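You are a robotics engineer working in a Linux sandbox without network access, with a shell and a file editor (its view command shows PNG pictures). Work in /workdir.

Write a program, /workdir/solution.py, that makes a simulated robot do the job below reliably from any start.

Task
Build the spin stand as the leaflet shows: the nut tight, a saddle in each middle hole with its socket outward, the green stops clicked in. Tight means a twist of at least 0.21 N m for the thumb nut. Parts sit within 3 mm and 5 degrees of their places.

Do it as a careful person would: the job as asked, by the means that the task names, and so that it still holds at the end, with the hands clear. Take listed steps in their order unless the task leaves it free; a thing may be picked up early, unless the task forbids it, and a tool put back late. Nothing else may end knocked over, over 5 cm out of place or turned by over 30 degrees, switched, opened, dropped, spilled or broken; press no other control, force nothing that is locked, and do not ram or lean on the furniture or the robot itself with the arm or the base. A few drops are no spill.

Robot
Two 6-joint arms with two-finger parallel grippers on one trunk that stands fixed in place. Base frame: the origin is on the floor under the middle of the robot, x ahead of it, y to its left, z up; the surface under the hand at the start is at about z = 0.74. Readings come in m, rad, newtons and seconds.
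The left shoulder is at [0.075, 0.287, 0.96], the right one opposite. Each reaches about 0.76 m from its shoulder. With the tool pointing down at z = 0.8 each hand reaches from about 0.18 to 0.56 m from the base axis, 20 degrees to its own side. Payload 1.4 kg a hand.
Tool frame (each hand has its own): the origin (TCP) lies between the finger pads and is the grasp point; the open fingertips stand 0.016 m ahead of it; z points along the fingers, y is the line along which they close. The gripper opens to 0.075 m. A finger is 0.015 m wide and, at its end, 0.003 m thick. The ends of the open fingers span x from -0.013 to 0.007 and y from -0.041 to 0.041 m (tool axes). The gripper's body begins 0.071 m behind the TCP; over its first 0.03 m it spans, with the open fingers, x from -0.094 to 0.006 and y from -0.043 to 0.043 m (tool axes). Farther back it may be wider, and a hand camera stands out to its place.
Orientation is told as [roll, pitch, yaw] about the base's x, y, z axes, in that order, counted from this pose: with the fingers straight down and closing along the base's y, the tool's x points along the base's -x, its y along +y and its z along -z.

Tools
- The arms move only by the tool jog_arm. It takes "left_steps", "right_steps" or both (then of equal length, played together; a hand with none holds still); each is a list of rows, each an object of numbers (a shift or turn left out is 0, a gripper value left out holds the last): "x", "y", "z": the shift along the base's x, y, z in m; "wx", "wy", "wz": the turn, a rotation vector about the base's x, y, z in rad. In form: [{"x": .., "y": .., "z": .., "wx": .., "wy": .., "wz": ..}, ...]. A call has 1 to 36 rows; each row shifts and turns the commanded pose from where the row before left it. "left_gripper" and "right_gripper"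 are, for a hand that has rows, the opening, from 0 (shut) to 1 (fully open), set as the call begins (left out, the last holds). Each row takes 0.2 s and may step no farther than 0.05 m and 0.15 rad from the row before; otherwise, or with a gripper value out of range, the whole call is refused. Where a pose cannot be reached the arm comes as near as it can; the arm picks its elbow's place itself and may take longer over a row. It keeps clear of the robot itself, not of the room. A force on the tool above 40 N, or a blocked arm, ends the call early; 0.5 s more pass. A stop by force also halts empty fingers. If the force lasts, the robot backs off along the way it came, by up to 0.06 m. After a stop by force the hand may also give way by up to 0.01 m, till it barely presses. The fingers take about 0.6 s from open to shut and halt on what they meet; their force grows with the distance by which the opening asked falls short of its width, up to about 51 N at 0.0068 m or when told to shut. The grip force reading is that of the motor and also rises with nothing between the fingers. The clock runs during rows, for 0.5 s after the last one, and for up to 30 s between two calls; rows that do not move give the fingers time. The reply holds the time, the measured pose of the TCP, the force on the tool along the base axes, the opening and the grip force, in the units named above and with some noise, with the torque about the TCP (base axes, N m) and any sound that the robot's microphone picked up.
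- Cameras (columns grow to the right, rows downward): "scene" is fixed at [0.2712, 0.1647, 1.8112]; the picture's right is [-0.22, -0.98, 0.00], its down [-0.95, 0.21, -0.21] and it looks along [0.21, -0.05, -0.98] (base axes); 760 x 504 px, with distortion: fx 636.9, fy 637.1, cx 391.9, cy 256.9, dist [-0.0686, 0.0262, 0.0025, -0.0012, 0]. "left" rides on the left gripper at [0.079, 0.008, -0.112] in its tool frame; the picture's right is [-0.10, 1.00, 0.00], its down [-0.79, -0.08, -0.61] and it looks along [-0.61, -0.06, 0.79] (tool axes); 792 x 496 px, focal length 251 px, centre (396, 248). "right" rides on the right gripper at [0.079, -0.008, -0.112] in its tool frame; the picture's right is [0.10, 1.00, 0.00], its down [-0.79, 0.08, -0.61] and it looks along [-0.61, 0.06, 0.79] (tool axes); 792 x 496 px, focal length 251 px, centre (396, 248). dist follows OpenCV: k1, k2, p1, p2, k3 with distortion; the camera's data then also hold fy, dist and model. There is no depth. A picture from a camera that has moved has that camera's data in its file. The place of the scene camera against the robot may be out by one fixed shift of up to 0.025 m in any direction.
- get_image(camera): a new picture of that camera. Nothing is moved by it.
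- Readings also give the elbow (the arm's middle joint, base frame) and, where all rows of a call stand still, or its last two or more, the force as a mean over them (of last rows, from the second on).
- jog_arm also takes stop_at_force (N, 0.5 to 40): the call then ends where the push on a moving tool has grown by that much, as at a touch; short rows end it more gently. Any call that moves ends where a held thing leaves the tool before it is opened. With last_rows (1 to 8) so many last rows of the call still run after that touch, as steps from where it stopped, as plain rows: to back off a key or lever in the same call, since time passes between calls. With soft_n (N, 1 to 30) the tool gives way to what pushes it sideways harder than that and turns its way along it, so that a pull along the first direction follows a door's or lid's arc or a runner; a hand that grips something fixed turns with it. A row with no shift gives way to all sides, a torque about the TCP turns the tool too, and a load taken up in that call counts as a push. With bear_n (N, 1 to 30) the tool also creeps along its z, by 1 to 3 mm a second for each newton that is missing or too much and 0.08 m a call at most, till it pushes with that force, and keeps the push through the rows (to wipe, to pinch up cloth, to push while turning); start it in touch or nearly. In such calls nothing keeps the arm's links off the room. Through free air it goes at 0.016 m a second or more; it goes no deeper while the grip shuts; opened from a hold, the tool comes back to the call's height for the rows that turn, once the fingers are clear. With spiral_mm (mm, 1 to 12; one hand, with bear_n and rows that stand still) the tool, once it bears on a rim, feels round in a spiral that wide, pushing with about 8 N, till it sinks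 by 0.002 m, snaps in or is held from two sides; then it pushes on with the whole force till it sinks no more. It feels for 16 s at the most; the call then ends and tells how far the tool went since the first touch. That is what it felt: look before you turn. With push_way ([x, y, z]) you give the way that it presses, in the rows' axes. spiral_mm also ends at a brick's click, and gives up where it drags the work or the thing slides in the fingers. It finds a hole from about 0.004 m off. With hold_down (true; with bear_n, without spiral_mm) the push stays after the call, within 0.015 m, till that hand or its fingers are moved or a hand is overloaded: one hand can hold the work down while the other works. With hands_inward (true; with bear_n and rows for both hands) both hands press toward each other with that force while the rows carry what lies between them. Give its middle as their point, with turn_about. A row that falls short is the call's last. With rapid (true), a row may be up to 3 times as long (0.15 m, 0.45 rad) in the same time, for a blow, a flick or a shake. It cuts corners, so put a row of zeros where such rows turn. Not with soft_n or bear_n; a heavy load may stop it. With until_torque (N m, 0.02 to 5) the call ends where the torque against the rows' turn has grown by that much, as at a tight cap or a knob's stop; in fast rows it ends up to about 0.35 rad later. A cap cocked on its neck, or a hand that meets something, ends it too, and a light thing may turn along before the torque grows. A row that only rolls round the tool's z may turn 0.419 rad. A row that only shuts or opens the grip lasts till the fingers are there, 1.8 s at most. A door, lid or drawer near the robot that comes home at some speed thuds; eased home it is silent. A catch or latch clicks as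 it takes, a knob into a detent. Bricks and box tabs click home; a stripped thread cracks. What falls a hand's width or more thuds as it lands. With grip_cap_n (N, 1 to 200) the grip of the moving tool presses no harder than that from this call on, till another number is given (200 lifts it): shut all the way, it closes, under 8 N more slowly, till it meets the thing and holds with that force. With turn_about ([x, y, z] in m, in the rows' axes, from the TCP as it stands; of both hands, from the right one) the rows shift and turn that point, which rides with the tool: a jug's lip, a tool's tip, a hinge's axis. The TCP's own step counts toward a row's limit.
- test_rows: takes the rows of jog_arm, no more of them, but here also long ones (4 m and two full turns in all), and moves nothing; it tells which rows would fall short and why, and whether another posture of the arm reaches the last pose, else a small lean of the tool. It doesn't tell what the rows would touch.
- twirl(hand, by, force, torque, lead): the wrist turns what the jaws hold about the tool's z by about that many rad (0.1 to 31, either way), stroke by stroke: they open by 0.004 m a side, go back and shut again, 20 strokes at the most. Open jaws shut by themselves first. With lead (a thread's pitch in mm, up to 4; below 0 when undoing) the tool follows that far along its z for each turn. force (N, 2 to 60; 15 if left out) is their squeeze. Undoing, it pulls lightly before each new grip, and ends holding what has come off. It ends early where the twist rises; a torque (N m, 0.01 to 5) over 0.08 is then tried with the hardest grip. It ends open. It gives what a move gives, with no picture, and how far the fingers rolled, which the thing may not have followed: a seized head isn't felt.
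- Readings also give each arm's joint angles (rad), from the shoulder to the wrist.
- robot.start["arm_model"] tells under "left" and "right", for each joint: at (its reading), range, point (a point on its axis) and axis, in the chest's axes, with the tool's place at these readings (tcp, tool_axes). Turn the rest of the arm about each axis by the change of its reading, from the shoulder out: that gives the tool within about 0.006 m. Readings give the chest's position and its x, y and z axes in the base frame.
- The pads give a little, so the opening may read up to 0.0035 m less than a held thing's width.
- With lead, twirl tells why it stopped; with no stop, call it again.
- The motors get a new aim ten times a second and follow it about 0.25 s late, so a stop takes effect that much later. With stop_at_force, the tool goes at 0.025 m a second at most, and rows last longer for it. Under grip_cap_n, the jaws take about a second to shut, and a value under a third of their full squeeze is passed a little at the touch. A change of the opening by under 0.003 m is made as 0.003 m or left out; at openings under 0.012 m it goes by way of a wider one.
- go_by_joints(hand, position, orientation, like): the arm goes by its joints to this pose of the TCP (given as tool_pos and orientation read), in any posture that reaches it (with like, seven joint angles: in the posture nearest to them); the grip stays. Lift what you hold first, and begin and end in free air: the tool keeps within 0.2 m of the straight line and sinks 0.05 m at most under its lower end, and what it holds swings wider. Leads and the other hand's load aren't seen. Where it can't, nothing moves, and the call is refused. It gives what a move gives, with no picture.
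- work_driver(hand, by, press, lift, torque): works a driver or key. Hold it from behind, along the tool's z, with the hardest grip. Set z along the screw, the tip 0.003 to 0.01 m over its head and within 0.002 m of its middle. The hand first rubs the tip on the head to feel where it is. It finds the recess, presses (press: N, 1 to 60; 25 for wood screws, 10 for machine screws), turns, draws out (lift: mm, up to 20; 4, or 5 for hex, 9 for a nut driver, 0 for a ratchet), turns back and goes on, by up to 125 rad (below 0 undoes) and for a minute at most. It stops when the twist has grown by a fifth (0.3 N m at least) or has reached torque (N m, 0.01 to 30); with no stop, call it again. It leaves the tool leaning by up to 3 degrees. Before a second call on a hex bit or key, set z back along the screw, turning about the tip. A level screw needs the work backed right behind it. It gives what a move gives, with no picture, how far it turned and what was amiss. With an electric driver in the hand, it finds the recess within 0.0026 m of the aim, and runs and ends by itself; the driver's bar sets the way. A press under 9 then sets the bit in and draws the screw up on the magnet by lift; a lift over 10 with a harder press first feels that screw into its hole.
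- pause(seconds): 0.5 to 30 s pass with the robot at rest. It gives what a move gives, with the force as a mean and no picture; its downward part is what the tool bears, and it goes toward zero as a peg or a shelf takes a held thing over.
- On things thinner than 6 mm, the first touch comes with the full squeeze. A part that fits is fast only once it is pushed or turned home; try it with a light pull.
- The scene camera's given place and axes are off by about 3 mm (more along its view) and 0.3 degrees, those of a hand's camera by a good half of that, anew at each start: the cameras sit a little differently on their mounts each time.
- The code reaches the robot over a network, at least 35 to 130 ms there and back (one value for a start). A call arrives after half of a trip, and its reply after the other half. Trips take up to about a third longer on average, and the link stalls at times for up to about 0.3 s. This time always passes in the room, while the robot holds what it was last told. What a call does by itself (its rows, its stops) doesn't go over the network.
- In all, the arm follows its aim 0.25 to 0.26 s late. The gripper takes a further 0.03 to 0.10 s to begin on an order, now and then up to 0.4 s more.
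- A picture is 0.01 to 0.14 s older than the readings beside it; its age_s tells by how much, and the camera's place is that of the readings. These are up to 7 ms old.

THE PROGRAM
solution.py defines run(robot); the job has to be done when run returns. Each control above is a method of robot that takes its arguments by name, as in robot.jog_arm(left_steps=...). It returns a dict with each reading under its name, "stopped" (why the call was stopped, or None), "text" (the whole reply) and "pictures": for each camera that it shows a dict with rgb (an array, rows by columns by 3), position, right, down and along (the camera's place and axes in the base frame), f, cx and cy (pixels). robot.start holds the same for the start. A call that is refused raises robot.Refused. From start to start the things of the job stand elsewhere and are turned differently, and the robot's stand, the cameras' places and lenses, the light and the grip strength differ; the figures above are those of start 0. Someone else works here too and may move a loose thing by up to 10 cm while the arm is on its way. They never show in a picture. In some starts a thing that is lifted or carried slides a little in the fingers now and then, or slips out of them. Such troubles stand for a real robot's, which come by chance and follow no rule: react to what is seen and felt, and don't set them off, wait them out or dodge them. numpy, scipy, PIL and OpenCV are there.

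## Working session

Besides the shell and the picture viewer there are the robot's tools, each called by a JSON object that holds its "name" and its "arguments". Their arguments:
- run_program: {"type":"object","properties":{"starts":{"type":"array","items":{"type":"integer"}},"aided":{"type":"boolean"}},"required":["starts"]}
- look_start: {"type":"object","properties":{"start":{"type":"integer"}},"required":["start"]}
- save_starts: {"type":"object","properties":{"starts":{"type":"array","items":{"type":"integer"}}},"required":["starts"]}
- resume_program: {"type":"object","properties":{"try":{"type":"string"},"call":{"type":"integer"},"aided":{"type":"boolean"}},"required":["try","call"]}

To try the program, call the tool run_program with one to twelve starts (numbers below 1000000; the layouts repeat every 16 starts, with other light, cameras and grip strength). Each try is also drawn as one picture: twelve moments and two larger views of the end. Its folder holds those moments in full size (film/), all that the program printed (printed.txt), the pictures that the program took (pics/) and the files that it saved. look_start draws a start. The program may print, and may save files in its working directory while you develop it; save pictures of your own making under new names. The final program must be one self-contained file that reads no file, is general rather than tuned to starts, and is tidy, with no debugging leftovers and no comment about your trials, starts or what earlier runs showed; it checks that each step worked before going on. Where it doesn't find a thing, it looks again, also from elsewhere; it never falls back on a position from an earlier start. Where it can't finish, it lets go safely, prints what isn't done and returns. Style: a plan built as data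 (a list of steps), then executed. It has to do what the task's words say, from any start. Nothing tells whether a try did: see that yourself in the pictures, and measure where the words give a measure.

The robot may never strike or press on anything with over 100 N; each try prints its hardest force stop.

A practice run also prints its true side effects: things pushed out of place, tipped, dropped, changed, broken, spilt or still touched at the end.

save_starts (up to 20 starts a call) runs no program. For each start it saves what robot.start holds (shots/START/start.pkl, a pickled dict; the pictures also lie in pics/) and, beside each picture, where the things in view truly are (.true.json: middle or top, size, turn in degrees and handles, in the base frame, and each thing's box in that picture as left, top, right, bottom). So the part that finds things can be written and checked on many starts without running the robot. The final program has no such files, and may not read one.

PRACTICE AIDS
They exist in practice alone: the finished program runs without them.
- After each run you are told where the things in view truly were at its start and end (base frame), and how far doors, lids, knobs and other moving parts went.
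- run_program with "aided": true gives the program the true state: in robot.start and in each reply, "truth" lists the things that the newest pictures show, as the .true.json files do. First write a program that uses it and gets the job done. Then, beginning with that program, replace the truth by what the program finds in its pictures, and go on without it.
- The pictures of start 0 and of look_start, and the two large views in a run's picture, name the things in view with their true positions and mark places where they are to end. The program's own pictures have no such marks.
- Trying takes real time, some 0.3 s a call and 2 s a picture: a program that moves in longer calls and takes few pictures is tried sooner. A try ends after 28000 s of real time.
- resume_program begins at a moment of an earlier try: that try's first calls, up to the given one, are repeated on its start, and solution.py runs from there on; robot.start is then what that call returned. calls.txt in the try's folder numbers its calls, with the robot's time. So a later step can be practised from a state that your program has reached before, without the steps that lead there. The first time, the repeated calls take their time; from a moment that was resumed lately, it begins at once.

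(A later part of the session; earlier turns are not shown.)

```bash
cd /workdir; grep -E "TROUBLE|SURPRISE|ERROR|shove|reach |take |search green|put_down|set_down|plug_in|click|turn_rotor|=== state|press_home|snap" runs/033_start61/trace.txt | cut -c1-190 | sed 's/  */ /g'
```

```text
 945 search green stop 1 green stop@[691 17 8] q0.76
 945 === state survey0 at call 945 cpu 11
 945 shove green stop@[691 17 8]
 945 reach [right green stop@[691 17 8] [690.3 27.5 16.2] y135 l0 r-45 open0 turn0 c0.0]
 957 shove.follow r rows25 trail[ 0.4 2.9 -1.1] F[ 7.0 5.3 -2.0] Tz-0.04 open0.0
 985 search green stop 1 green stop@[694 -6 8] q0.74
 985 shove green stop@[694 -6 8]
 985 reach [right green stop@[694 -6 8] [701.4 12.7 16.5] y-90 l-14 r45 open0 turn0 c0.0]
 987 TROUBLE the green stop is not where it was
 987 === state t1 at call 987 cpu 32
1013 search green stop 1 green stop@[694 -6 8] q0.65
1013 === state survey1 at call 1013 cpu 46
1013 shove green stop@[694 -6 8]
1013 reach [right green stop@[694 -6 8] [701.5 12.6 16.5] y-90 l-14 r45 open0 turn0 c0.0]
1015 TROUBLE the green stop is not where it was
1015 === state t2 at call 1015 cpu 52
1041 search green stop 1 green stop@[694 -6 8] q0.73
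1041 === state survey2 at call 1041 cpu 63
1041 shove green stop@[694 -6 8]
1041 reach [right green stop@[694 -6 8] [701.1 12.7 16.5] y-90 l-14 r45 open0 turn0 c0.0]
1051 shove.follow r rows23 trail[4.7 4.9 4.8] F[ 6.3 4.5 -1.0] Tz-0.08 open0.0
1076 search green stop 1 green stop@[695 -50 8] q0.68
1076 take [right green stop@[695 -50 8] [710.2 -46.0 17.3] y39 l50 r-20 open38 turn0 c12.7]
1076 reach [right green stop@[695 -50 8] [710.2 -46.0 17.3] y39 l50 r-20 open38 turn0 c12.7]
1080 SURPRISE the green stop lies otherwise
1080 turn_rotor -1.571
1080 reach [left silver arm@[466 159 94] [329.2 191.9 111.0] y-13 l24 r0 open36 turn0 c5.5]
1089 turn_rotor.set_opening l rows1 trail[-0.1 0.6 -0.8] F[ 1.8 -1.1 1.0] Tz0.07 open24.0
1090 turn_rotor.follow l rows36 trail[ 1.7 -1.1 -0.2] F[-7.9 0.6 -1.3] Tz0.03 open24.0
1091 turn_rotor.set_opening l rows1 trail[ 3.0 -0.8 0.2] F[-7.8 -0.5 -0.1] Tz0.06 open36.0
1093 take [right green stop@[735 -39 8] [707.5 -47.6 17.1] y15 l48 r10 open30 turn0 c3.0]
1093 reach [right green stop@[735 -39 8] [707.5 -47.6 17.1] y15 l48 r10 open30 turn0 c3.0]
1108 set_down right green stop saddle@[440 62 94] [ 13.0 0.0 -729.5] y90 l180 r0 0 0
1117 plug_in right [427.8 53.0 144.8] y156 l-41 r1 green stop saddle@[441 61 94]
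1117 click right [427.8 53.0 144.8] y156 l-41 r1 0.0082
1119 click.press r rows6 trail[ 6.9 -0.1 10.6] F[-2.5 -4.4 4.3] Tz0.03 open14.2
1120 click.press r rows6 trail[13.7 0.5 21.3] F[0.7 2.3 9.2] Tz0.02 open14.2
1121 click.press r rows6 trail[21.4 0.5 31.8] F[-1.2 -2.0 13.0] Tz0.00 open14.2
1122 click.press r rows6 trail[28.8 1.6 41.5] F[-0.9 -2.8 19.8] Tz0.03 open14.2
1123 click.press r rows10 trail[ 7.9 -1.7 10.4] F[-1.1 -0.4 3.4] Tz0.00 open14.2
1124 click.press r rows6 trail[ 1.2 -0.0 0.6] F[0.9 1.0 0.3] Tz0.01 open14.2
1127 SURPRISE the green stop has missed its place
1127 set_down right green stop saddle@[441 61 94] [ 13.0 0.0 -729.5] y-130 l180 r0 0 0
1136 plug_in right [443.5 39.5 145.0] y-63 l-41 r1 green stop saddle@[442 62 94]
1136 click right [443.5 39.5 145.0] y-63 l-41 r1 0.0082
1138 click.press r rows6 trail[-0.7 5.8 10.2] F[6.0 1.5 5.6] Tz0.02 open14.2
1139 click.press r rows6 trail[-0.5 12.2 21.5] F[ 1.3 0.7 10.5] Tz0.03 open14.2
1140 click.press r rows6 trail[-1.9 20.1 32.2] F[-3.1 -1.7 14.4] Tz0.03 open14.2
1141 click.press r rows6 trail[-2.5 27.3 42.5] F[ 1.3 -0.5 21.5] Tz0.01 open14.2
1142 click.press r rows10 trail[-2.2 6.1 10.2] F[5.9 2.0 4.1] Tz0.03 open14.2
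1143 click.press r rows6 trail[1.5 0.1 0.2] F[-3.1 0.0 0.2] Tz-0.04 open14.2
1146 SURPRISE the green stop has missed its place
1146 set_down right green stop saddle@[442 62 94] [ 13.0 0.0 -729.5] y90 l180 r0 0 -0.0013
1155 plug_in right [430.0 53.8 145.0] y157 l-41 r0 green stop saddle@[443 62 94]
1155 click right [430.0 53.8 145.0] y157 l-41 r0 0.0082
1157 click.press r rows6 trail[ 6.3 1.3 10.4] F[-0.4 -0.8 3.8] Tz0.04 open14.2
1158 click.press r rows6 trail[12.3 2.3 20.9] F[-1.1 -2.1 8.7] Tz0.00 open14.2
1159 click.press r rows6 trail[20.5 2.6 31.7] F[ 0.6 4.4 14.2] Tz0.04 open14.2
1160 click.press r rows6 trail[28.6 3.8 41.6] F[-1.2 -0.7 19.8] Tz0.03 open14.2
1161 click.press r rows10 trail[ 7.2 -0.1 10.0] F[-3.2 -6.5 4.1] Tz0.04 open14.2
1162 click.press r rows6 trail[ 1.8 -1.2 -0.7] F[ 0.5 1.7 -1.3] Tz0.01 open14.2
1165 SURPRISE the green stop has missed its place
1165 set_down right green stop saddle@[443 62 94] [ 13.0 0.0 -729.5] y-130 l180 r0 0 0.0013
1174 plug_in right [446.7 40.3 145.0] y-62 l-41 r1 green stop saddle@[445 62 94]
1174 click right [446.7 40.3 145.0] y-62 l-41 r1 0.0082
1176 click.press r rows6 trail[-0.8 4.6 10.4] F[2.1 0.3 6.9] Tz0.07 open14.2
1177 click.press r rows6 trail[-2.8 12.3 21.6] F[ 5.1 1.4 10.9] Tz0.01 open14.2
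1178 click.press r rows6 trail[-2.7 19.2 32.6] F[-3.6 -2.0 14.7] Tz0.03 open14.2
1179 click.press r rows6 trail[-3.5 26.2 42.8] F[ 1.2 -0.5 19.7] Tz0.02 open14.2
1180 click.press r rows10 trail[-1.5 4.6 10.4] F[5.7 2.2 5.5] Tz0.00 open14.2
1181 click.press r rows6 trail[-0.6 -0.6 -0.5] F[7.4 3.3 0.7] Tz0.04 open14.2
1184 SURPRISE the green stop has missed its place
1184 TROUBLE the green stop doesn't go into its place
1184 === state t3 at call 1184 cpu 87
1184 put_down right arr(3148, 4, 4) arr(3148,)
1220 search green stop 1 green stop@[ 379 -343 8] q0.77
1220 === state survey3 at call 1220 cpu 100
1220 take [right green stop@[ 379 -343 8] [ 392.6 -317.9 15.0] y61 l-36 r-0 open30 turn0 c6.0]
1220 reach [right green stop@[ 379 -343 8] [ 392.6 -317.9 15.0] y61 l-36 r-0 open30 turn0 c6.0]
1230 set_down right green stop saddle@[445 61 94] [ 13.0 0.0 -729.5] y80 l180 r0 0 0
1238 plug_in right [437.1 50.0 147.8] y-21 l51 r0 green stop saddle@[447 60 94]
1238 click right [437.1 50.0 147.8] y-21 l51 r0 0.0082
1240 click.press r rows6 trail[11.9 2.2 11.1] F[-3.3 -5.4 3.8] Tz0.01 open14.4
1241 click.press r rows6 trail[20.3 4.7 19.0] F[ 0.6 3.7 12.9] Tz0.05 open14.4
1242 click.press r rows5 trail[28.2 7.3 26.5] F[-0.7 -1.0 16.2] Tz0.05 open14.4
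1243 click.press r rows5 trail[35.8 9.6 32.6] F[-0.8 -0.9 20.8] Tz0.01 open14.4
1244 click.press r rows9 trail[11.7 1.2 11.2] F[2.0 4.4 7.1] Tz0.00 open14.4
1245 click.press r rows6 trail[ 4.7 -1.1 3.7] F[0.9 1.9 1.5] Tz-0.01 open14.4
1248 SURPRISE the green stop has missed its place
1248 set_down right green stop saddle@[447 60 94] [ 13.0 0.0 -729.5] y100 l180 r0 0 0
1256 plug_in right [441.0 47.5 147.3] y1 l51 r-0 green stop saddle@[451 60 94]
1256 click right [441.0 47.5 147.3] y1 l51 r-0 0.0082
1258 click.press r rows6 trail[12.4 6.8 13.8] F[-2.0 -3.5 6.4] Tz0.07 open14.4
1259 click.press r rows6 trail[22.7 13.8 23.8] F[ 0.5 2.6 11.3] Tz0.07 open14.4
1260 click.press r rows6 trail[32.7 22.1 33.0] F[-1.1 -1.5 14.8] Tz0.04 open14.4
1261 click.press r rows6 trail[42.4 28.9 39.7] F[-0.6 1.4 22.2] Tz0.07 open14.4
1262 click.press r rows11 trail[13.9 5.6 13.7] F[0.2 0.4 5.3] Tz-0.05 open14.4
1263 click.press r rows6 trail[ 5.4 -1.7 3.0] F[-2.4 -4.2 0.1] Tz-0.03 open14.4
1266 SURPRISE the green stop has missed its place
1266 set_down right green stop saddle@[451 60 94] [ 13.0 0.0 -729.5] y-150 l180 r0 0 -0.0013
1281 plug_in right [458.1 39.4 147.3] y115 l51 r0 green stop saddle@[456 61 94]
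1281 click right [458.1 39.4 147.3] y115 l51 r0 0.0082
1283 click.press r rows5 trail[-0.5 5.7 8.6] F[4.2 0.4 8.8] Tz0.03 open14.4
1284 click.press r rows5 trail[ 0.1 12.5 15.2] F[ 4.6 1.2 11.7] Tz-0.02 open14.4
1285 click.press r rows5 trail[ 1.5 18.7 20.3] F[ 3.3 1.2 15.6] Tz0.00 open14.4 heard=snap
1286 click.press r rows7 trail[-0.4 5.3 7.7] F[5.0 1.3 7.1] Tz0.01 open14.4
1287 click.press r rows5 trail[-0.9 -0.3 0.1] F[-5.5 -2.0 0.0] Tz0.03 open14.4
1290 === state m16 at call 1290 cpu 105
```

```bash
cd /workdir; cat dev/sh.sh; cat dev/ovs.py | head -50; dev/sh.sh 033_start61 1093 1136 1 | cut -c1-170
```

```text
#!/bin/bash
# sh.sh RUN FIRST LAST : a compact trace between two call numbers
awk -v a=$2 -v b=$3 '($1+0)>=a && ($1+0)<=b' /workdir/runs/$1/trace.txt | awk '/fit refit_carrier/{c++; if(c%2==1 && $0!~/ base /)next} /fit fit_held/{n++; if(n%2==0 && !full)next} {print}' full=$4 | sed -e 's/  */ /g' -e 's/ vs model.*//' -e 's/look \(left\|right\) hits/lk/' -e 's/fit fit_held/H/' -e 's/fit refit_carrier/C/' -e 's/fit fit_lying/L/' -e 's/\[ /[/g' -e 's/ Tz[-0-9.]*//' -e 's/align.sink_to/sink/' -e 's/glide_to.follow/glide/' | cut -c1-150
"""ovs.py PREFIX start:call[:nth|:f|:c] ... : overlays from several runs"""
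from ov import *
import ov
pre=sys.argv[1]; args=sys.argv[2:]; cols=3; size=380
if '-c' in args: i=args.index('-c'); cols=int(args[i+1]); del args[i:i+2]
if '-s' in args: i=args.index('-s'); size=int(args[i+1]); del args[i:i+2]
C={}; ims=[]
for a in args:
    s,c,*k=a.split(':'); run=f'{pre}_start{s}'; c=int(c)
    if run not in C: C[run]=views(run)
    V,N,F=C[run]
    if c not in N:
        im=picture(run,V[c])['rgb'][...,::-1]
        im=cv2.resize(im[30:330,200:560] if k==['c'] else im,(size,int(size*(300/360 if k==['c'] else 504/760))),interpolation=cv2.INTER_CUBIC)
    else:
        v=getview(run,V,N,c)
        if k==['f']: im=cv2.resize(v.rgb[::-1,::-1,::-1],None,fx=size/792,fy=size/792,interpolation=cv2.INTER_AREA)
        elif k==['c']: im=cv2.resize((255*(v.rgb[::-1,::-1,::-1][90:330,276:516]/255.)**0.7).astype(np.uint8),(size,size),interpolation=cv2.INTER_CUBIC)
        else:
            f=F[c][int(k[0]) if k else -1]; S=KINDS[f['kind']].shape
            oth=[(KINDS[n].shape,fr) for n,fr,m in N[c]['things'] if not(n==f['kind'] and np.linalg.norm(fr[:3,3]-f['start'][:3,3])<0.012)]
            im=overlay(v,[(S,f['frame'])],size=size,pad=14,others=[(v.gripper,v.tool)]+oth,gam=0.7)
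    im=np.ascontiguousarray(im); cv2.putText(im,a,(3,14),0,0.5,(0,255,255),1); ims.append(im)
mont(ims,'/workdir/tmp/o.png',cols)
1093 lk 17/24 sd0.77 tool [502.0 295.3 130.3] y-104 l24 r0
1093 C silver arm q0.72 n89 d[0.4 0.6 0.0]mm [0.0 -0.0 -0.0]deg
1093 take [right green stop@[735 -39 8] [707.5 -47.6 17.1] y15 l48 r10 open30 turn0 c3.0]
1093 reach [right green stop@[735 -39 8] [707.5 -47.6 17.1] y15 l48 r10 open30 turn0 c3.0]
1093 go right [709.3 -54.3 56.5] y15 l48 r10 0.0298
1094 travel.follow l rows21 trail[1.9 -2.3 -0.9] F[2.7 3.0 1.6] open36.0
1095 travel.follow r rows21 trail[-1.7 1.6 -0.3] F[0.4 0.6 -0.2] open30.1
1095 align right . [1.0 0.0 9.5] 2
1096 lk 6/9 sd0.60 tool [705.2 -52.4 55.0] y15 l47 r10
1096 L green stop q0.77 n60 d[-3.0 -0.9 -0.2]mm [-0.0 0.0 -0.1]deg
1096 L green stop q0.66 n91 d[-2.8 -0.7 -0.2]mm [-0.0 0.0 -0.1]deg
1097 sink r rows11 trail[-1.3 2.7 2.6] F[-4.3 -1.1 1.2] open30.1
1098 lk 5/7 sd0.58 tool [706.5 -47.7 43.2] y17 l49 r11
1098 L green stop q0.78 n60 d[-0.6 -0.0 -0.0]mm [-0.0 0.0 0.1]deg
1098 L green stop q0.61 n91 d[-0.4 -0.0 -0.0]mm [-0.0 0.0 0.1]deg
1099 sink r rows10 trail[-1.5 -0.3 -2.4] F[-8.8 -3.3 1.7] open30.1
1100 lk 5/6 sd0.56 tool [703.5 -50.3 34.2] y16 l48 r10
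1100 L green stop q0.78 n55 d[0.0 -0.3 0.0]mm [-0.0 0.0 0.0]deg
1100 L green stop q0.60 n85 d[0.2 -0.2 0.0]mm [-0.0 0.0 -0.2]deg
1101 sink r rows10 trail[3.3 1.2 5.6] F[-5.0 -1.6 2.2] open30.1
1102 lk 5/8 sd0.53 tool [708.2 -49.5 43.0] y16 l49 r10
1102 L green stop q0.76 n60 d[-0.2 -0.0 -0.0]mm [-0.0 0.0 0.1]deg
1102 L green stop q0.63 n92 d[-0.0 0.0 -0.0]mm [-0.0 0.0 -0.1]deg
1103 sink r rows10 trail[-0.0 -0.6 0.4] F[1.7 0.7 2.6] open30.1
1104 lk 5/6 sd0.53 tool [705.0 -51.8 37.1] y15 l48 r10
1104 L green stop q0.79 n56 d[-0.0 0.0 0.0]mm [-0.0 0.0 0.2]deg
1104 L green stop q0.59 n87 d[0.1 0.0 0.0]mm [-0.0 0.0 -0.1]deg
1104 -> [704.7 -52.1 36.4] y15 l48 r10
1105 glide r rows7 trail[0.1 -1.3 1.0] F[-11.5 -4.6 3.8] open30.1
1106 take.set_opening r rows1 trail[3.4 0.1 2.3] F[-2.1 -1.3 2.5] open14.4
1106 find_grip right [-12.4 -0.3 -713.0] y173 l-42 r-7
1107 lk 0/4 sd0.95 tool [707.7 -48.1 19.5] y15 l49 r10
1107 H green stop q0.70 n49 d[2.7 0.7 0.5]mm [-0.0 0.0 -1.5]deg
1107 -> [-9.6 -0.6 -712.3] y172 l-41 r-8
1108 glide r rows4 trail[2.3 0.2 -3.5] F[9.4 3.1 -3.1] open14.2
1108 -> right
1108 set_down right green stop saddle@[440 62 94] [13.0 0.0 -729.5] y90 l180 r0 0 0
1108 go right [426.6 53.7 156.9] y155 l-41 r1 0.0142
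1110 travel.follow r rows41 trail[0.6 -2.5 -1.7] F[0.6 3.3 1.1] open14.2
1110 align right . [-9.6 -0.6 27.7] 3
1111 lk 71/84 sd0.40 tool [430.0 53.3 155.7] y154 l-40 r-1
1111 H green stop q0.76 n49 d[-0.3 -0.4 0.2]mm [-0.2 -0.1 -0.3]deg
1111 H green stop q0.77 n49 d[-0.4 -0.1 2.8]mm [-0.4 -0.6 -0.4]deg
1111 C saddle q0.83 n48 d[-0.2 -0.2 0.1]mm [-0.0 0.0 -0.0]deg
1112 sink r rows10 trail[-1.1 1.7 0.8] F[0.6 0.3 1.4] open14.2
1113 lk 73/86 sd0.35 tool [424.6 57.7 148.7] y157 l-41 r1
1113 H green stop q0.72 n49 d[-0.1 -0.3 0.2]mm [-0.0 -0.6 -0.3]deg
1113 H green stop q0.78 n48 d[-0.1 -0.1 2.3]mm [-0.4 -1.4 -0.1]deg
1113 C saddle q0.72 n72 d[0.0 -0.2 0.1]mm [-0.0 0.0 -0.1]deg
1114 sink r rows9 trail[0.1 -0.2 -0.1] F[-2.5 -5.9 0.2] open14.2
1115 lk 72/86 sd0.34 tool [427.1 53.9 144.1] y156 l-41 r1
1115 H green stop q0.71 n49 d[-0.1 -0.3 0.1]mm [-0.1 -0.5 -0.3]deg
1115 H green stop q0.75 n48 d[-0.1 -0.1 2.2]mm [-0.5 -1.3 -0.2]deg
1115 C saddle q0.78 n67 d[-0.4 0.2 0.0]mm [-0.0 -0.0 -0.0]deg
1116 sink r rows9 trail[-0.1 -0.5 0.1] F[-3.5 -7.2 0.8] open14.2
1117 lk 73/87 sd0.33 tool [427.5 53.6 144.4] y155 l-41 r1
1117 H green stop q0.70 n50 d[-0.1 -0.3 0.1]mm [0.0 -0.5 -0.3]deg
1117 H green stop q0.77 n48 d[-0.1 -0.2 2.1]mm [-0.5 -1.4 -0.2]deg
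1117 C saddle q0.76 n66 d[-0.7 0.1 0.1]mm [-0.0 0.0 0.0]deg
1117 -> [427.8 53.0 144.8] y156 l-41 r1
1117 plug_in right [427.8 53.0 144.8] y156 l-41 r1 green stop saddle@[441 61 94]
1117 click right [427.8 53.0 144.8] y156 l-41 r1 0.0082
1118 glide r rows7 trail[0.5 -0.1 0.9] F[-1.8 -3.5 1.5] open14.2
1119 click.press r rows6 trail[6.9 -0.1 10.6] F[-2.5 -4.4 4.3] open14.2
1120 click.press r rows6 trail[13.7 0.5 21.3] F[0.7 2.3 9.2] open14.2
1121 click.press r rows6 trail[21.4 0.5 31.8] F[-1.2 -2.0 13.0] open14.2
1122 click.press r rows6 trail[28.8 1.6 41.5] F[-0.9 -2.8 19.8] open14.2
1123 click.press r rows10 trail[7.9 -1.7 10.4] F[-1.1 -0.4 3.4] open14.2
1124 click.press r rows6 trail[1.2 -0.0 0.6] F[0.9 1.0 0.3] open14.2
1124 -> False
1125 glide r rows4 trail[1.6 1.2 -2.9] F[0.9 0.4 -1.2] open14.2
1126 lk 73/84 sd0.34 tool [430.1 54.5 139.1] y155 l-42 r0
1126 offset_of . saddle@[441 61 94] .
1126 fit fit_mounted saddle q0.74 n66 d[0.6 0.2 1.8]mm [-0.1 -0.0 1.1]deg
1126 fit fit_mounted saddle q0.73 n67 d[0.1 0.0 -1.6]mm [-0.1 -0.6 1.3]deg
1126 -> [0.1 0.3 1.8]mm [-0.1 -0.0 0.8]deg
1126 -> False
1127 glide r rows5 trail[2.1 0.6 -3.6] F[1.1 3.1 -3.0] open14.2
1127 SURPRISE the green stop has missed its place
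1127 set_down right green stop saddle@[441 61 94] [13.0 0.0 -729.5] y-130 l180 r0 0 0
1127 go right [443.0 38.8 156.9] y-64 l-41 r1 0.0142
1129 travel.follow r rows58 trail[0.7 -2.1 0.9] F[-0.5 -0.1 2.1] open14.2
1129 align right . [-9.6 -0.6 27.7] 3
1130 lk 45/56 sd0.46 tool [442.2 38.1 156.7] y-64 l-41 r0
1130 H green stop q0.69 n49 d[0.3 0.2 0.1]mm [0.4 0.2 -0.3]deg
1130 H green stop q0.73 n49 d[0.3 0.2 1.7]mm [1.2 0.4 -0.4]deg
1130 C saddle q0.70 n61 d[-0.6 0.7 0.1]mm [-0.0 -0.0 0.0]deg
1131 sink r rows11 trail[-1.2 1.6 -0.6] F[4.5 1.5 0.2] open14.2
1132 lk 48/62 sd0.40 tool [442.5 40.9 146.2] y-64 l-42 r1
1132 H green stop q0.72 n49 d[0.3 0.1 0.1]mm [0.2 0.1 -0.3]deg
1132 H green stop q0.72 n48 d[0.4 -0.2 1.8]mm [0.7 0.2 -0.4]deg
1132 C saddle q0.74 n69 d[-0.6 0.7 0.1]mm [-0.0 -0.0 0.0]deg
1133 sink r rows10 trail[1.0 0.1 3.6] F[-2.5 -0.1 2.3] open14.2
1134 lk 51/62 sd0.39 tool [443.9 40.3 148.5] y-63 l-41 r2
1134 H green stop q0.70 n49 d[0.3 0.2 0.1]mm [0.4 0.1 -0.3]deg
1134 H green stop q0.72 n48 d[0.3 0.1 1.9]mm [1.3 0.2 -0.5]deg
1134 C saddle q0.76 n73 d[-0.5 0.4 0.1]mm [-0.0 0.0 -0.0]deg
1135 sink r rows10 trail[-0.6 0.1 -1.6] F[-3.8 -2.7 -1.0] open14.2
1136 lk 48/56 sd0.38 tool [442.8 39.5 142.2] y-63 l-41 r1
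1136 H green stop q0.79 n49 d[0.4 0.1 0.1]mm [0.3 0.0 -0.3]deg
1136 H green stop q0.80 n48 d[0.4 -0.0 2.0]mm [1.0 -0.0 -0.6]deg
1136 C saddle q0.78 n77 d[-0.4 0.4 0.1]mm [-0.0 0.0 -0.0]deg
1136 -> [443.5 39.5 145.0] y-63 l-41 r1
1136 plug_in right [443.5 39.5 145.0] y-63 l-41 r1 green stop saddle@[442 62 94]
1136 click right [443.5 39.5 145.0] y-63 l-41 r1 0.0082
```

```bash
cd /workdir/dev; python3 ovs.py 033 61:987:c 61:987 61:1080:c 61:1107:0 61:1117:1 61:1117:2 61:1117:c 61:1126:c 61:1136:1 61:1145:c 61:1238:1 61:1247:c -s 330 -c 4; cat ../src/f_seats.py
```

```text
@dataclass
class Seat:
    """Where a kind belongs: at one of some poses on a carrier. It engages from travel above them.

    drop is how far above them it may be let go; below zero, how much room the fingers need to spare.
    A thing that is seen up to slack above them counts as in place, or has only to be clicked in.
    """
    kind: Kind
    carriers: tuple
    poses: np.ndarray
    travel: float
    drop: float = 6.5 * MM
    slack: float = 5.5 * MM
    clicks: bool = False

    def drop_of(self, thing):
        return 11 * MM if self.kind is None and thing.kind in ARMS else self.drop


def sits(step, slack):
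    """Whether a thing that is seen this step off its pose is in place."""
    return length(step[:2]) < 3.5 * MM and abs(step[2]) < slack and length(step[3:]) < 0.13


def any_yaw(x, height, degrees=10):
    return flat_pose(np.array([x, 0, height]) * MM, np.array(steps_of(degrees, 360)))


SNUG = 3.2 * MM
LOWER_RING_SEAT = Seat(RING, (BASE,), any_yaw(0, 30), 54 * MM)
CAGE_SEAT = Seat(CAGE, (BASE,), any_yaw(0, 34), 48 * MM)
UPPER_RING_SEAT = Seat(RING, (BASE,), any_yaw(0, 40), 44 * MM)
HUB_SEAT = Seat(HUB, (BASE,), any_yaw(0, 44), 40 * MM)
SILVER_SEAT = Seat(SILVER_ARM, (HUB,), any_yaw(0, 50, 90), 27 * MM, 9.5 * MM, 4 * MM)
BLACK_SEAT = Seat(BLACK_ARM, (SILVER_ARM,), any_yaw(0, 0, 90)[1::2], 22 * MM, 9.5 * MM, 4 * MM)
DISC_SEAT = Seat(DISC, (HUB,), any_yaw(0, 60), 17 * MM)
NUT_SEAT = Seat(NUT, (HUB,), any_yaw(0, 71.5), 5.5 * MM, slack=SNUG)
SADDLE_SEAT = Seat(SADDLE, ARMS,
                   flat_pose(np.array([[100, 0, 10 - SADDLE_LEG], [-100, 0, 10 - SADDLE_LEG]]) * MM, np.array([0, np.pi])),
                   SADDLE_LEG * MM, slack=4.5 * MM)
PEG_SEAT = Seat(PEG, (SADDLE,), any_yaw(13, 10.5), 8.2 * MM, -1.5 * MM, 9 * MM, clicks=True)
SEATS = (LOWER_RING_SEAT, CAGE_SEAT, UPPER_RING_SEAT, HUB_SEAT, SILVER_SEAT, BLACK_SEAT, DISC_SEAT, NUT_SEAT, SADDLE_SEAT,
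         PEG_SEAT)
ON_TABLE = Seat(None, (), None, 10 * MM)
```

View /workdir/tmp/o.png

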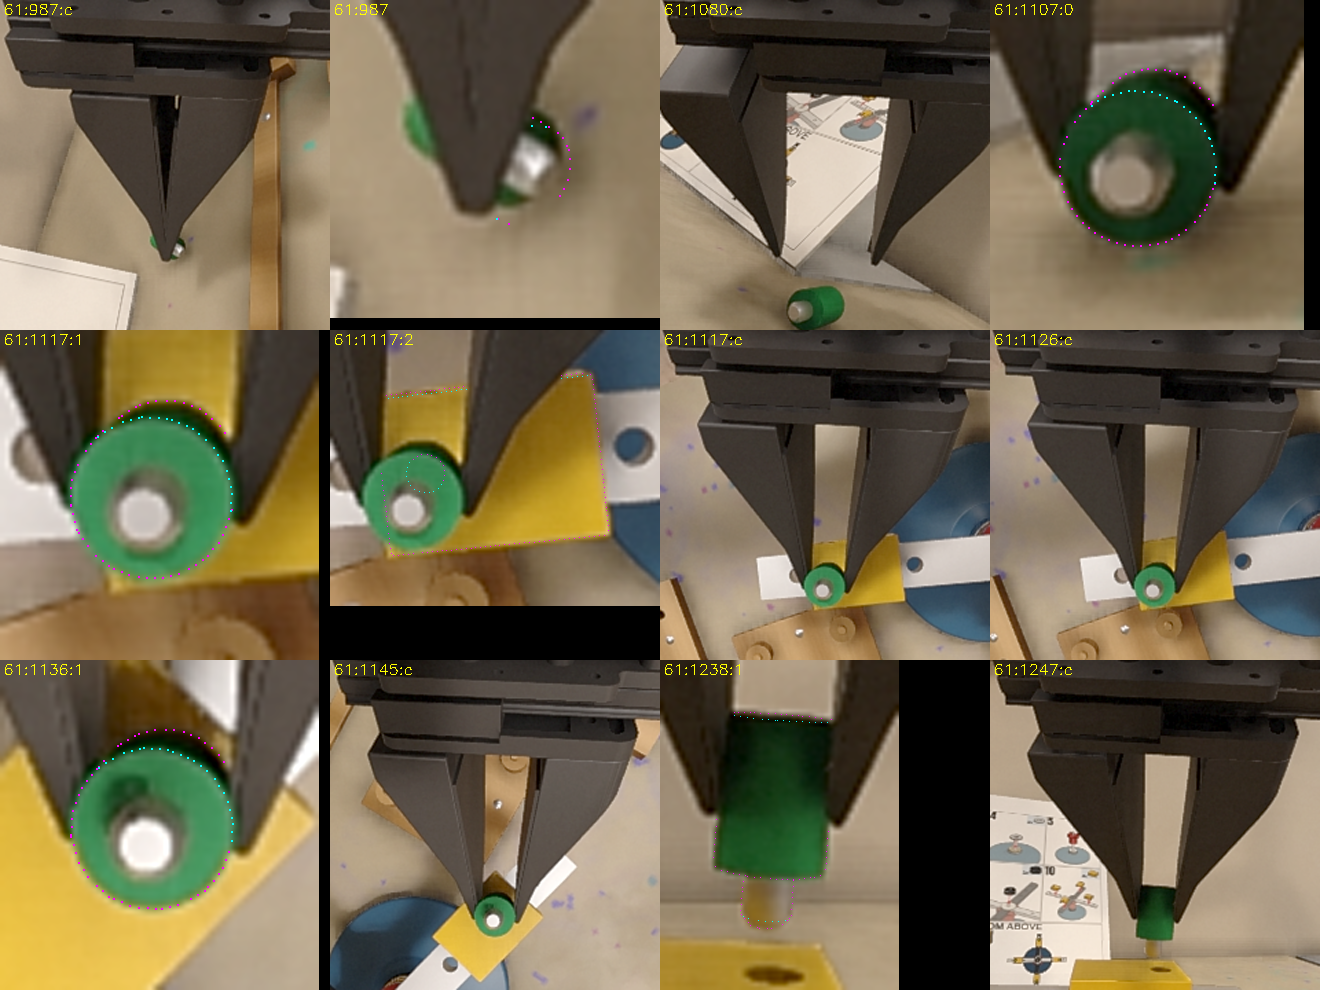

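```bash
cd /workdir; cat src/e_shapes.py src/g_fitting.py src/g_search.py
```

```text
# ---------------------------------------------------------------- shapes

# Ranges of (red over green, blue over green, green), as logarithms against the table's tone.
COLOURS = {
    "yellow": [(-0.05, 0.6), (-3.0, -0.7), (-1.8, 1.0)],
    "green": [(-3.0, -0.4), (-1.0, 0.6), (-2.2, 0.7)],
    "red": [(0.25, 3.5), (-0.45, 0.8), (-3.5, 0.3)],
    "blue": [(-3.0, -0.35), (0.33, 1.6), (-2.5, 0.3)],
    "black": [(-0.3, 0.1), (0.0, 0.6), (-3.5, -0.65)],
    "steel": [(-0.25, 0.0), (0.11, 0.5), (-1.0, 1.0)],
    "white": [(-0.25, -0.02), (0.12, 0.5), (-0.1, 1.2)],
    "brass": [(0.05, 0.6), (-1.6, -0.45), (-1.6, 0.7)],
    "wood": [(0.1, 0.5), (-0.9, -0.2), (-1.3, 0.4)],
}


class Solid:
    """A convex piece of one colour: its planes, and its edges with the normals on their two sides."""

    def __init__(self, corners, colour=None):
        self.corners, self.colour = np.asarray(corners, float), colour
        hull = ConvexHull(self.corners)
        self.planes = np.unique(hull.equations.round(7), axis=0)
        normals, edges = hull.equations[:, :3], []
        for facet, (indices, neighbours) in enumerate(zip(hull.simplices, hull.neighbors)):
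            for corner, other in enumerate(neighbours):
                if other > facet and normals[facet] @ normals[other] < 0.99999:
                    edges.append([*self.corners[np.delete(indices, corner)], normals[facet], normals[other]])
        self.edges = np.array(edges)
        self.middle = (self.corners.min(0) + self.corners.max(0)) / 2
        self.radius = length(self.corners - self.middle).max()

    def distance(self, points):
        """A lower bound on the distance of points; below zero inside."""
        return (points @ self.planes[:, :3].T + self.planes[:, 3]).max(-1)

    def blocks(self, eye, points):
        """Whether the piece stands between an eye and points."""
        at_eye = self.planes[:, :3] @ eye + self.planes[:, 3]
        rise = at_eye - (points @ self.planes[:, :3].T + self.planes[:, 3])
        crossing = at_eye / np.where(np.abs(rise) < 1e-12, 1e-12, rise)
        enter = np.where(rise > -1e-12, crossing, 0).max(-1)
        return np.maximum(enter, 0) < np.where(rise < -1e-12, crossing, 1).min(-1, initial=1)


def circle(radius, height, sides=32, middle=(0, 0)):
    angles = np.arange(sides) * 2 * np.pi / sides
    return np.c_[radius * np.cos(angles) + middle[0], radius * np.sin(angles) + middle[1],
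                 np.full(sides, height)] * MM


def lathe(colour, *profile, sides=32):
    """A round piece through (radius, height) pairs in mm."""
    return Solid(np.vstack([circle(radius, height, sides) for radius, height in profile]), colour)


def box(colour, xs, ys, zs):
    return Solid(np.array(list(itertools.product(xs, ys, zs))) * MM, colour)


def hole(colour, radius, height, middle=(0, 0), facing=Z):
    """The rim of a hole in a level face, as edges."""
    rim = circle(radius, height, 24, middle)
    after = np.roll(rim, -1, 0)
    return colour, np.stack([rim, after, np.tile(facing, (24, 1)), unit(rim.mean(0) - (rim + after) / 2)], 1)


def in_pieces(edges):
    """The edges cut into pieces of 6 mm at most."""
    counts = np.ceil(length(edges[:, 1] - edges[:, 0]) / (6 * MM)).astype(int)
    pieces = np.repeat(edges, counts, 0)
    span = (pieces[:, 1] - pieces[:, 0]) / np.repeat(counts, counts)[:, None]
    pieces[:, 0] += span * np.concatenate([np.arange(count) for count in counts])[:, None]
    pieces[:, 1] = pieces[:, 0] + span
    return pieces


class Shape:
    """Solids and holes. A part's origin is the middle of its underside, with z up."""

    def __init__(self, solids, holes=()):
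        self.solids = solids
        groups = [(solid.colour, self.free_edges(solid)) for solid in solids if solid.colour] + list(holes)
        self.edges = np.vstack([edges for _, edges in groups] or [np.zeros((0, 4, 3))])
        self.ranges = np.array([COLOURS[colour] for colour, edges in groups for _ in edges])
        self.corners = np.vstack([solid.corners for solid in solids])
        self.middle = (self.corners.min(0) + self.corners.max(0)) / 2
        self.radius = length(self.corners - self.middle).max()

    def free_edges(self, solid):
        """The edges of a solid, without those where it joins another."""
        edges = in_pieces(solid.edges)
        first, second = edges[:, 2], edges[:, 3]
        cosine = (first * second).sum(-1, keepdims=True)
        free = np.ones(len(edges), bool)
        for face, side in ((first, second), (second, first)):
            probes = edges[:, :2].mean(1) + 0.1 * MM * face - 0.4 * MM * unit(side - cosine * face)
            for other in self.solids:
                free &= (other is solid) | (other.distance(probes) > 0)
        return edges[free]

    def inside(self, colour):
        """Points well inside the solids of a colour."""
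        return np.vstack([0.35 * solid.middle + 0.65 * solid.corners for solid in self.solids if solid.colour == colour])

    def distance(self, frame, points):
        """A lower bound on the distance of points, exact enough within 5 cm."""
        local = carry(inverse(frame), points)
        result = np.maximum(self.corners.min(0) - local, local - self.corners.max(0)).max(-1)
        near = result < 0.05
        if near.any():
            result[near] = np.min([solid.distance(local[near]) for solid in self.solids], 0)
        return result

    def blocks(self, frame, eye, points):
        eye, points = carry(inverse(frame), eye), carry(inverse(frame), points)
        rays, result = unit(points - eye), np.zeros(len(points), bool)
        for solid in self.solids:
            way = solid.middle - eye
            near = ~result & (way @ way - (rays @ way) ** 2 < solid.radius ** 2)
            if near.any():
                result[near] = solid.blocks(eye, points[near])
        return result


# ---------------------------------------------------------------- fitting a shape to pictures

def likeness(rgb, table_tone, ranges, lenient=False):
    """From 0 to 1: how well colours lie in their ranges. A lenient test allows for deep shade."""
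    red, green, blue = np.moveaxis(np.log(rgb + 6), -1, 0)
    limits, total = (ranges + table_tone[:, None]).astype(np.float32), 0
    hue = 0.07 + 0.12 * np.clip(np.float32(table_tone[2] - 0.4) - green, 0, 1) if lenient else 0.05
    for index, (tone, width) in enumerate(((red - green, hue), (blue - green, hue), (green, 0.5 if lenient else 0.25))):
        total = total + ((tone - np.clip(tone, limits[..., index, 0], limits[..., index, 1])) / width) ** 2
    return np.exp(-0.5 * total)


def hidden_by(shapes, eye, points):
    """Which points one of the (shape, frame) pairs hides from an eye."""
    rays, result = unit(points - eye), np.zeros(len(points), bool)
    for shape, frame in shapes:
        way = carry(frame, shape.middle) - eye
        if (way @ way - (rays @ way) ** 2 < shape.radius ** 2).any():
            result |= shape.blocks(frame, eye, points)
    return result


class Outline:
    """Points on a shape's visible edges in one view, and how edge-like the picture is across them."""
    STEP = 0.5

    def __init__(self, view, shape, frame, others, spacing):
        eye = carry(inverse(frame), view.place)
        start, end, first, second = shape.edges.transpose(1, 0, 2)
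        fronts = [((eye - start) * normal).sum(-1) > 0 for normal in (first, second)]
        rim = fronts[0] != fronts[1]
        usable = rim | (fronts[0] & ((first * second).sum(-1) < 0.85))
        corners = carry(frame, shape.edges[:, :2])
        usable &= view.shows(view.pixels(corners)).any(-1) & ((corners - view.place) @ view.pose[:3, 2] > 0.03).all(-1)
        spans = length(np.diff(view.pixels(corners), axis=1)[:, 0]) * usable
        ends = np.cumsum(spans)
        marks = np.arange(0.5 * spacing, ends[-1], max(spacing, ends[-1] / 500))
        edge = np.searchsorted(ends, marks)
        part = (ends[edge] - marks) / spans[edge]
        along, outward = (end - start)[edge], unit(first + second)[edge]
        local = start[edge] + part[:, None] * along
        across = unit(np.cross(local - eye, along))
        across *= np.sign((across * outward).sum(-1) + 1e-9)[:, None]
        points, lifted = carry(frame, local), carry(frame, local + 0.3 * MM * outward)
        seen = view.shows(view.pixels(points))
        seen[seen] = ~hidden_by([(shape, frame), *others], view.place, lifted[seen])
        self.view, self.edge, self.part, self.local = view, edge[seen], part[seen], local[seen]
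        self.rim, self.ranges = rim[self.edge], shape.ranges[self.edge]
        self.pixels = view.pixels(points[seen])
        tangent = unit(view.pixels(carry(frame, self.local + 1e-4 * unit(along[seen]))) - self.pixels)
        self.normals = tangent[:, ::-1] * (1, -1)
        aside = view.pixels(carry(frame, self.local + 1e-4 * across[seen])) - self.pixels
        self.normals *= np.sign((self.normals * aside).sum(-1))[:, None]

    def __len__(self):
        return len(self.local)

    def offsets(self, frame):
        """How far the points move outward if the shape stands at frame, and the derivatives."""
        points = carry(frame, self.local)
        by_point = np.einsum("ni,nij->nj", self.normals * self.view.focal, projection(self.view.pose, points)[1])
        return (((self.view.pixels(points) - self.pixels) * self.normals).sum(-1),
                by_step(by_point[:, None], points - frame[:3, 3])[:, 0])

    def scan(self, reach):
        """Samples the picture across the points, up to reach pixels either way."""
        self.half = int(reach / self.STEP)
        across = np.arange(-self.half - 5, self.half + 6)[:, None] * self.STEP * self.normals[:, None]
        sideways = (self.normals[:, ::-1] * (1, -1))[:, None]
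        lines = [(self.pixels[:, None] + across + aside * sideways).astype(np.float32) for aside in (-1, 0, 1)]
        colours = sum(cv2.remap(self.view.rgb, line, None, cv2.INTER_LINEAR, borderMode=cv2.BORDER_REPLICATE)
                      .astype(np.float32) for line in lines) / 3
        colours = (colours[:, :-2] + 2 * colours[:, 1:-1] + colours[:, 2:]) / 4
        self.jump = length(colours[:, 5:-3] - colours[:, 3:-5])
        level = length(colours[:, 4:-4]) + 60
        inner = likeness(colours[:, :-8], self.view.table_tone, self.ranges[:, None], True)
        outer = likeness(colours[:, 8:], self.view.table_tone, self.ranges[:, None])
        strength = 1 - np.exp(-(self.jump / level / 0.06) ** 2)
        peaks = (self.jump >= np.roll(self.jump, 1, 1)) & (self.jump > np.roll(self.jump, -1, 1))
        peaks[:, [0, -1]] = False
        self.answer = (peaks * strength * (0.1 + 0.9 * inner) * self.view.shows(lines[1][:, 5:-5])
                       * np.where(self.rim[:, None], 1 - 0.6 * outer, 0.6 * outer)).astype(np.float32)

    def score(self, offsets, width):
        """The summed answers for columns of offsets, with the answers widened."""
        kernel = np.exp(-0.5 * (np.arange(-12, 13) / 4.0) ** 2)
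        wide = self.answer.copy()
        for shift in range(1, int(3 * width / self.STEP) + 1):
            fade = np.interp(shift * self.STEP / width, np.arange(13) / 4.0, kernel[12:])
            wide[:, shift:] = np.maximum(wide[:, shift:], fade * self.answer[:, :-shift])
            wide[:, :-shift] = np.maximum(wide[:, :-shift], fade * self.answer[:, shift:])
        index = np.rint(offsets / self.STEP).astype(int) + self.half
        inside = (index >= 0) & (index <= 2 * self.half)
        return (np.take_along_axis(wide, np.clip(index, 0, 2 * self.half), 1) * inside).sum(0)

    def nearest(self, offsets, width):
        """For each point the likeliest edge near its offset: where it lies and how sure it is."""
        grid = np.arange(-self.half, self.half + 1) * self.STEP
        rated = self.answer / (1 + ((grid - offsets[:, None]) / width) ** 2) ** 2
        rows, best = np.arange(len(self)), np.clip(rated.argmax(1), 1, 2 * self.half - 1)
        before, top, after = (self.jump[rows, best + shift] for shift in (-1, 0, 1))
        fine = np.clip(0.5 * (after - before) / np.maximum(2 * top - before - after, 1e-6), -0.5, 0.5)
        return grid[best] + fine * self.STEP, rated[rows, best]


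@dataclass
class Fit:
    frame: np.ndarray
    quality: float = 0.0
    points: int = 0


def fit_shape(views, shape, frame, doubt, others=()):
    """The pose near frame at which a shape's edges fit the views best; doubt is frame's covariance.

    A seventh unknown lets all outlines swell a little, as blur and contrast make them do.
    """
    values, vectors = np.linalg.eigh(doubt)
    root = np.c_[vectors * np.sqrt(np.maximum(values, 0)), np.zeros(6)]
    state, result = np.zeros(7), Fit(frame)
    draws = np.random.default_rng(0).standard_normal((7, 1200))
    draws[:, 0] = draws[6] = 0
    for scope in (1.0, 0.35, 0.0):
        now = nudged(frame, root @ state)
        outlines = [line for line in (Outline(view, shape, now, others, 2.5) for view in views) if len(line) > 3]
        if not outlines:
            return Fit(frame)
        scores = -1.5 * ((state[:, None] + scope * draws) ** 2).sum(0)
        for line in outlines:
            slope = line.offsets(now)[1] @ root * scope
            swing = np.percentile(length(slope), 80)
            line.scan(np.clip(3 + 2.5 * swing, 4, 40))
            line.width = np.clip(0.25 * swing, 0.8, 3.0)
            scores += line.score(slope @ draws, line.width) if scope else 0
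        state = state + scope * draws[:, scores.argmax()]
        for widen in (2.0, 1.5, 1.0, 1.0):
            normal, pull, support = np.eye(7), -state, 0.0
            for line in outlines:
                offsets, slope = line.offsets(nudged(frame, root @ state))
                slope = slope @ root
                slope[:, 6] = 0.25 * line.rim
                offsets = offsets + slope[:, 6] * state[6]
                found, weight = line.nearest(offsets, widen * line.width * 1.3)
                normal = normal + slope.T @ (slope * weight[:, None]) / line.width ** 2
                pull = pull + slope.T @ (weight * (found - offsets)) / line.width ** 2
                support += np.minimum(weight / np.where(line.rim, 0.6, 0.4), 1).sum()
            state = state + np.linalg.solve(normal, pull)
        count = sum(map(len, outlines))
        result = Fit(nudged(frame, root @ state), support / count, count)
    return result


# ---------------------------------------------------------------- finding things on the table

POOR_FIT = 0.18
GOOD_FIT = 0.3
SURE_FIT = 0.39
CELL = 2 * MM
CORNER = np.array([0.19, -0.76])
CELLS = (340, 760)


def colour_map(views, colour, height):
    """Seen from above, how much the plane at this height has a colour, over all the views."""
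    grid = np.stack(np.meshgrid(*(np.arange(1.5, count, 4) for count in CELLS), indexing="ij"), -1) * CELL + CORNER
    points = np.concatenate([grid, np.full(grid.shape[:2] + (1,), height)], -1)
    total, weights = np.zeros((2,) + CELLS, np.float32)
    for view in views:
        rays = points - view.place
        sharpness = (-rays[..., 2] * view.focal[0] / length(rays) ** 2 / 1000) ** 2 * (rays @ view.pose[:3, 2] > 0.04)
        pixels = cv2.resize(view.pixels(points).astype(np.float32), CELLS[::-1])
        weight = cv2.resize(sharpness.astype(np.float32), CELLS[::-1]) * cv2.remap(
            (view.hidden == 0).astype(np.uint8), pixels, None, cv2.INTER_NEAREST)
        seen = weight > 0.01
        rgb = cv2.remap(view.rgb, pixels, None, cv2.INTER_LINEAR)[seen].astype(np.float32)
        total[seen] += weight[seen] * likeness(rgb, view.table_tone, np.array(COLOURS[colour]))
        weights += weight
    return total / (weights + 0.03)


def stencil(outlines):
    """Weights that add up what lies within convex outlines and take off what lies round them."""
    half = int(max(np.abs(outline).max() for outline in outlines) / CELL) + 6
    inside = np.zeros((2 * half + 1, 2 * half + 1), np.uint8)
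    for outline in outlines:
        corners = np.rint((outline[:, ::-1] / CELL + half) * 16).astype(np.int32)
        cv2.fillConvexPoly(inside, cv2.convexHull(corners), 1, shift=4)
    near, far = (cv2.dilate(inside, cv2.getStructuringElement(cv2.MORPH_ELLIPSE, (size, size))) for size in (3, 11))
    return (inside / inside.sum() - (far - near) / (far - near).sum()).astype(np.float32)


def likely_frames(views, kind, lying):
    """Poses at which patches of the kind's colour and footprint lie, with their scores."""
    pieces = [carry(lying, solid.corners) for solid in kind.shape.solids if solid.colour == kind.colour]
    height = np.max([piece[:, 2].max() - min(0.3 * np.ptp(piece[:, 2]), 8 * MM) for piece in pieces])
    if kind is LEAFLET:
        pieces, height = [np.minimum(pieces[0], (0.03, 1, 0))], 0
    colours = colour_map(views, kind.colour, TABLE + height)
    best, yaws = np.zeros((2,) + CELLS, np.float32)
    for yaw in kind.yaws_of(lying):
        weights = stencil([carry(flat_pose((0, 0, 0), yaw), piece)[:, :2] for piece in pieces])
        score = cv2.filter2D(colours, -1, weights, borderType=cv2.BORDER_REPLICATE)
        yaws[score > best], best = yaw, np.maximum(best, score)
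    peaks = np.argwhere((best >= cv2.dilate(best, np.ones((13, 13), np.uint8))) & (best > 0.08))
    return [(best[tuple(peak)], flat_pose(np.r_[peak * CELL + CORNER, TABLE], yaws[tuple(peak)]) @ lying)
            for peak in peaks]


def best_views(views, shape, frame, count=3):
    """The views that show most of a shape, and largest."""
    points = carry(frame, shape.edges[::max(1, len(shape.edges) // 40), 0])

    def worth(view):
        ahead = (points - view.place) @ view.pose[:3, 2] > 0.03
        return (view.shows(view.pixels(points)) * ahead * view.focal[0] / length(points - view.place)).mean()

    return sorted(views, key=worth, reverse=True)[:count]


def lying_doubt(kind, frame, shift, spin, slack=NO_SLACK):
    """The covariance of a thing that may have slid and turned on the table about its middle."""
    return spread((shift, shift, slack[0]), (*slack[1:], 0 if kind.round else spin),
                  frame[:3, :3] @ kind.shape.middle, turn(yaw_of(frame) * Z))


def fit_lying(views, kind, frame, others, shift, spin, favour=1.0, slack=NO_SLACK):
    """The fit of a thing that lies near frame, or near the twin of that pose if that is better by favour."""
    starts = [frame] + ([frame @ kind.twin] if kind.twin is not None else [])
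    fits = [fit_shape(views, kind.shape, start, lying_doubt(kind, start, shift, spin, slack), others) for start in starts]
    for fit in fits:
        fit.quality *= np.interp(carry(fit.frame, kind.shape.middle)[2] - TABLE, (-2 * MM, 1 * MM), (0.3, 1))
    worths = [fit.quality * np.sqrt(fit.points) for fit in fits]
    return fits[-1] if worths[-1] > favour * worths[0] else fits[0]


def better(fit, wider):
    """A fit, or one from a wider search if that is clearly better."""
    gain = wider.quality * min(wider.points, fit.points) - fit.quality * fit.points
    clear = wider.quality > 1.25 * fit.quality or gain > 1.1 * np.sqrt(fit.points)
    return wider if clear and wider.quality > SURE_FIT else fit


def overlap(kind, frame, others):
    """Whether a thing at frame would lie inside one of the others, just under it, or at the leaflet's foot."""
    points = carry(frame, kind.shape.inside(kind.colour)) + np.multiply.outer((0, 6 * MM, 12 * MM), Z)[:, None]
    return any((shape.distance(where, points) < (shape is LEAFLET.shape) * 7 * MM).any(0).mean() > 0.3
               for shape, where in others)


def find_jig(views, base):
    """The jig, which stands round the base, turned to where the wood is."""
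    frames = flat_pose(base[:3, 3], np.array(steps_of(2, 360)))
    cells = (carry(frames, JIG.shape.inside("wood"))[..., :2] - CORNER) / CELL
    wood = cv2.remap(colour_map(views, "wood", TABLE + 8 * MM), cells[..., ::-1].astype(np.float32), None, cv2.INTER_LINEAR)
    frame = frames[wood.sum(-1).argmax()]
    return fit_shape(best_views(views, JIG.shape, frame, 4), JIG.shape, frame, spread((MM, MM, 0.2 * MM), (0, 0, 0.03)))


def search(views, kind, count, others, hints=(), table=None, upset=False):
    """Up to count things of a kind that aren't among the others, which are (shape, frame) pairs.

    hints are poses to be tried besides those that the colours suggest on the table; upset allows for things that have fallen over.
    """
    poses = kind.poses + kind.upsets * upset
    guesses = [(score, frame) for lying in poses for score, frame in likely_frames(views, kind, lying)
               if not overlap(kind, frame, others) and (table is None or table.distance(frame[:3, 3]) < 20 * MM)]
    guesses = sorted(guesses, key=lambda guess: -guess[0])[:(count + 2) * len(poses)]
    guesses = [guess for guess in guesses if guess[0] > 0.3 * guesses[0][0]]
    fits = []
    for score, frame in guesses + [(None, frame) for frame in hints if not overlap(kind, frame, others)]:
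        chosen, favour, aloft = best_views(views, kind.shape, frame, 4), 1.0 if score else 1.15, frame[2, 3] > STAND_LEVEL
        spin = 0.2 if len(kind.yaws_of(frame)) == 1 or aloft else np.diff(kind.yaws_of(frame))[0]
        slack = (4 * MM, 0.06, 0.06) if aloft else kind.slack if kind is LEAFLET or frame[2, 3] > TABLE + 2 * MM else NO_SLACK
        fit = fit_lying(chosen, kind, frame, others, 25 * MM if kind is LEAFLET else 3 * MM, spin, favour, slack)
        fit = fit_lying(chosen, kind, fit.frame, others, 1.5 * MM, spin / 2, favour, np.divide(slack, 2))
        odds = favour * (1.05 if slack is NO_SLACK else 1) * (0.87 if kind.is_upset(frame) else 1)
        if fit.quality > (SURE_FIT if aloft else GOOD_FIT):
            fits.append((fit.quality * odds * min(score or 1, 0.5) ** 0.3, fit))
    found = []
    for _, fit in sorted(fits, key=lambda pair: -pair[0]):
        if len(found) < count and not overlap(kind, fit.frame, others + [(kind.shape, old.frame) for old in found]):
            found.append(fit)
    return found
```

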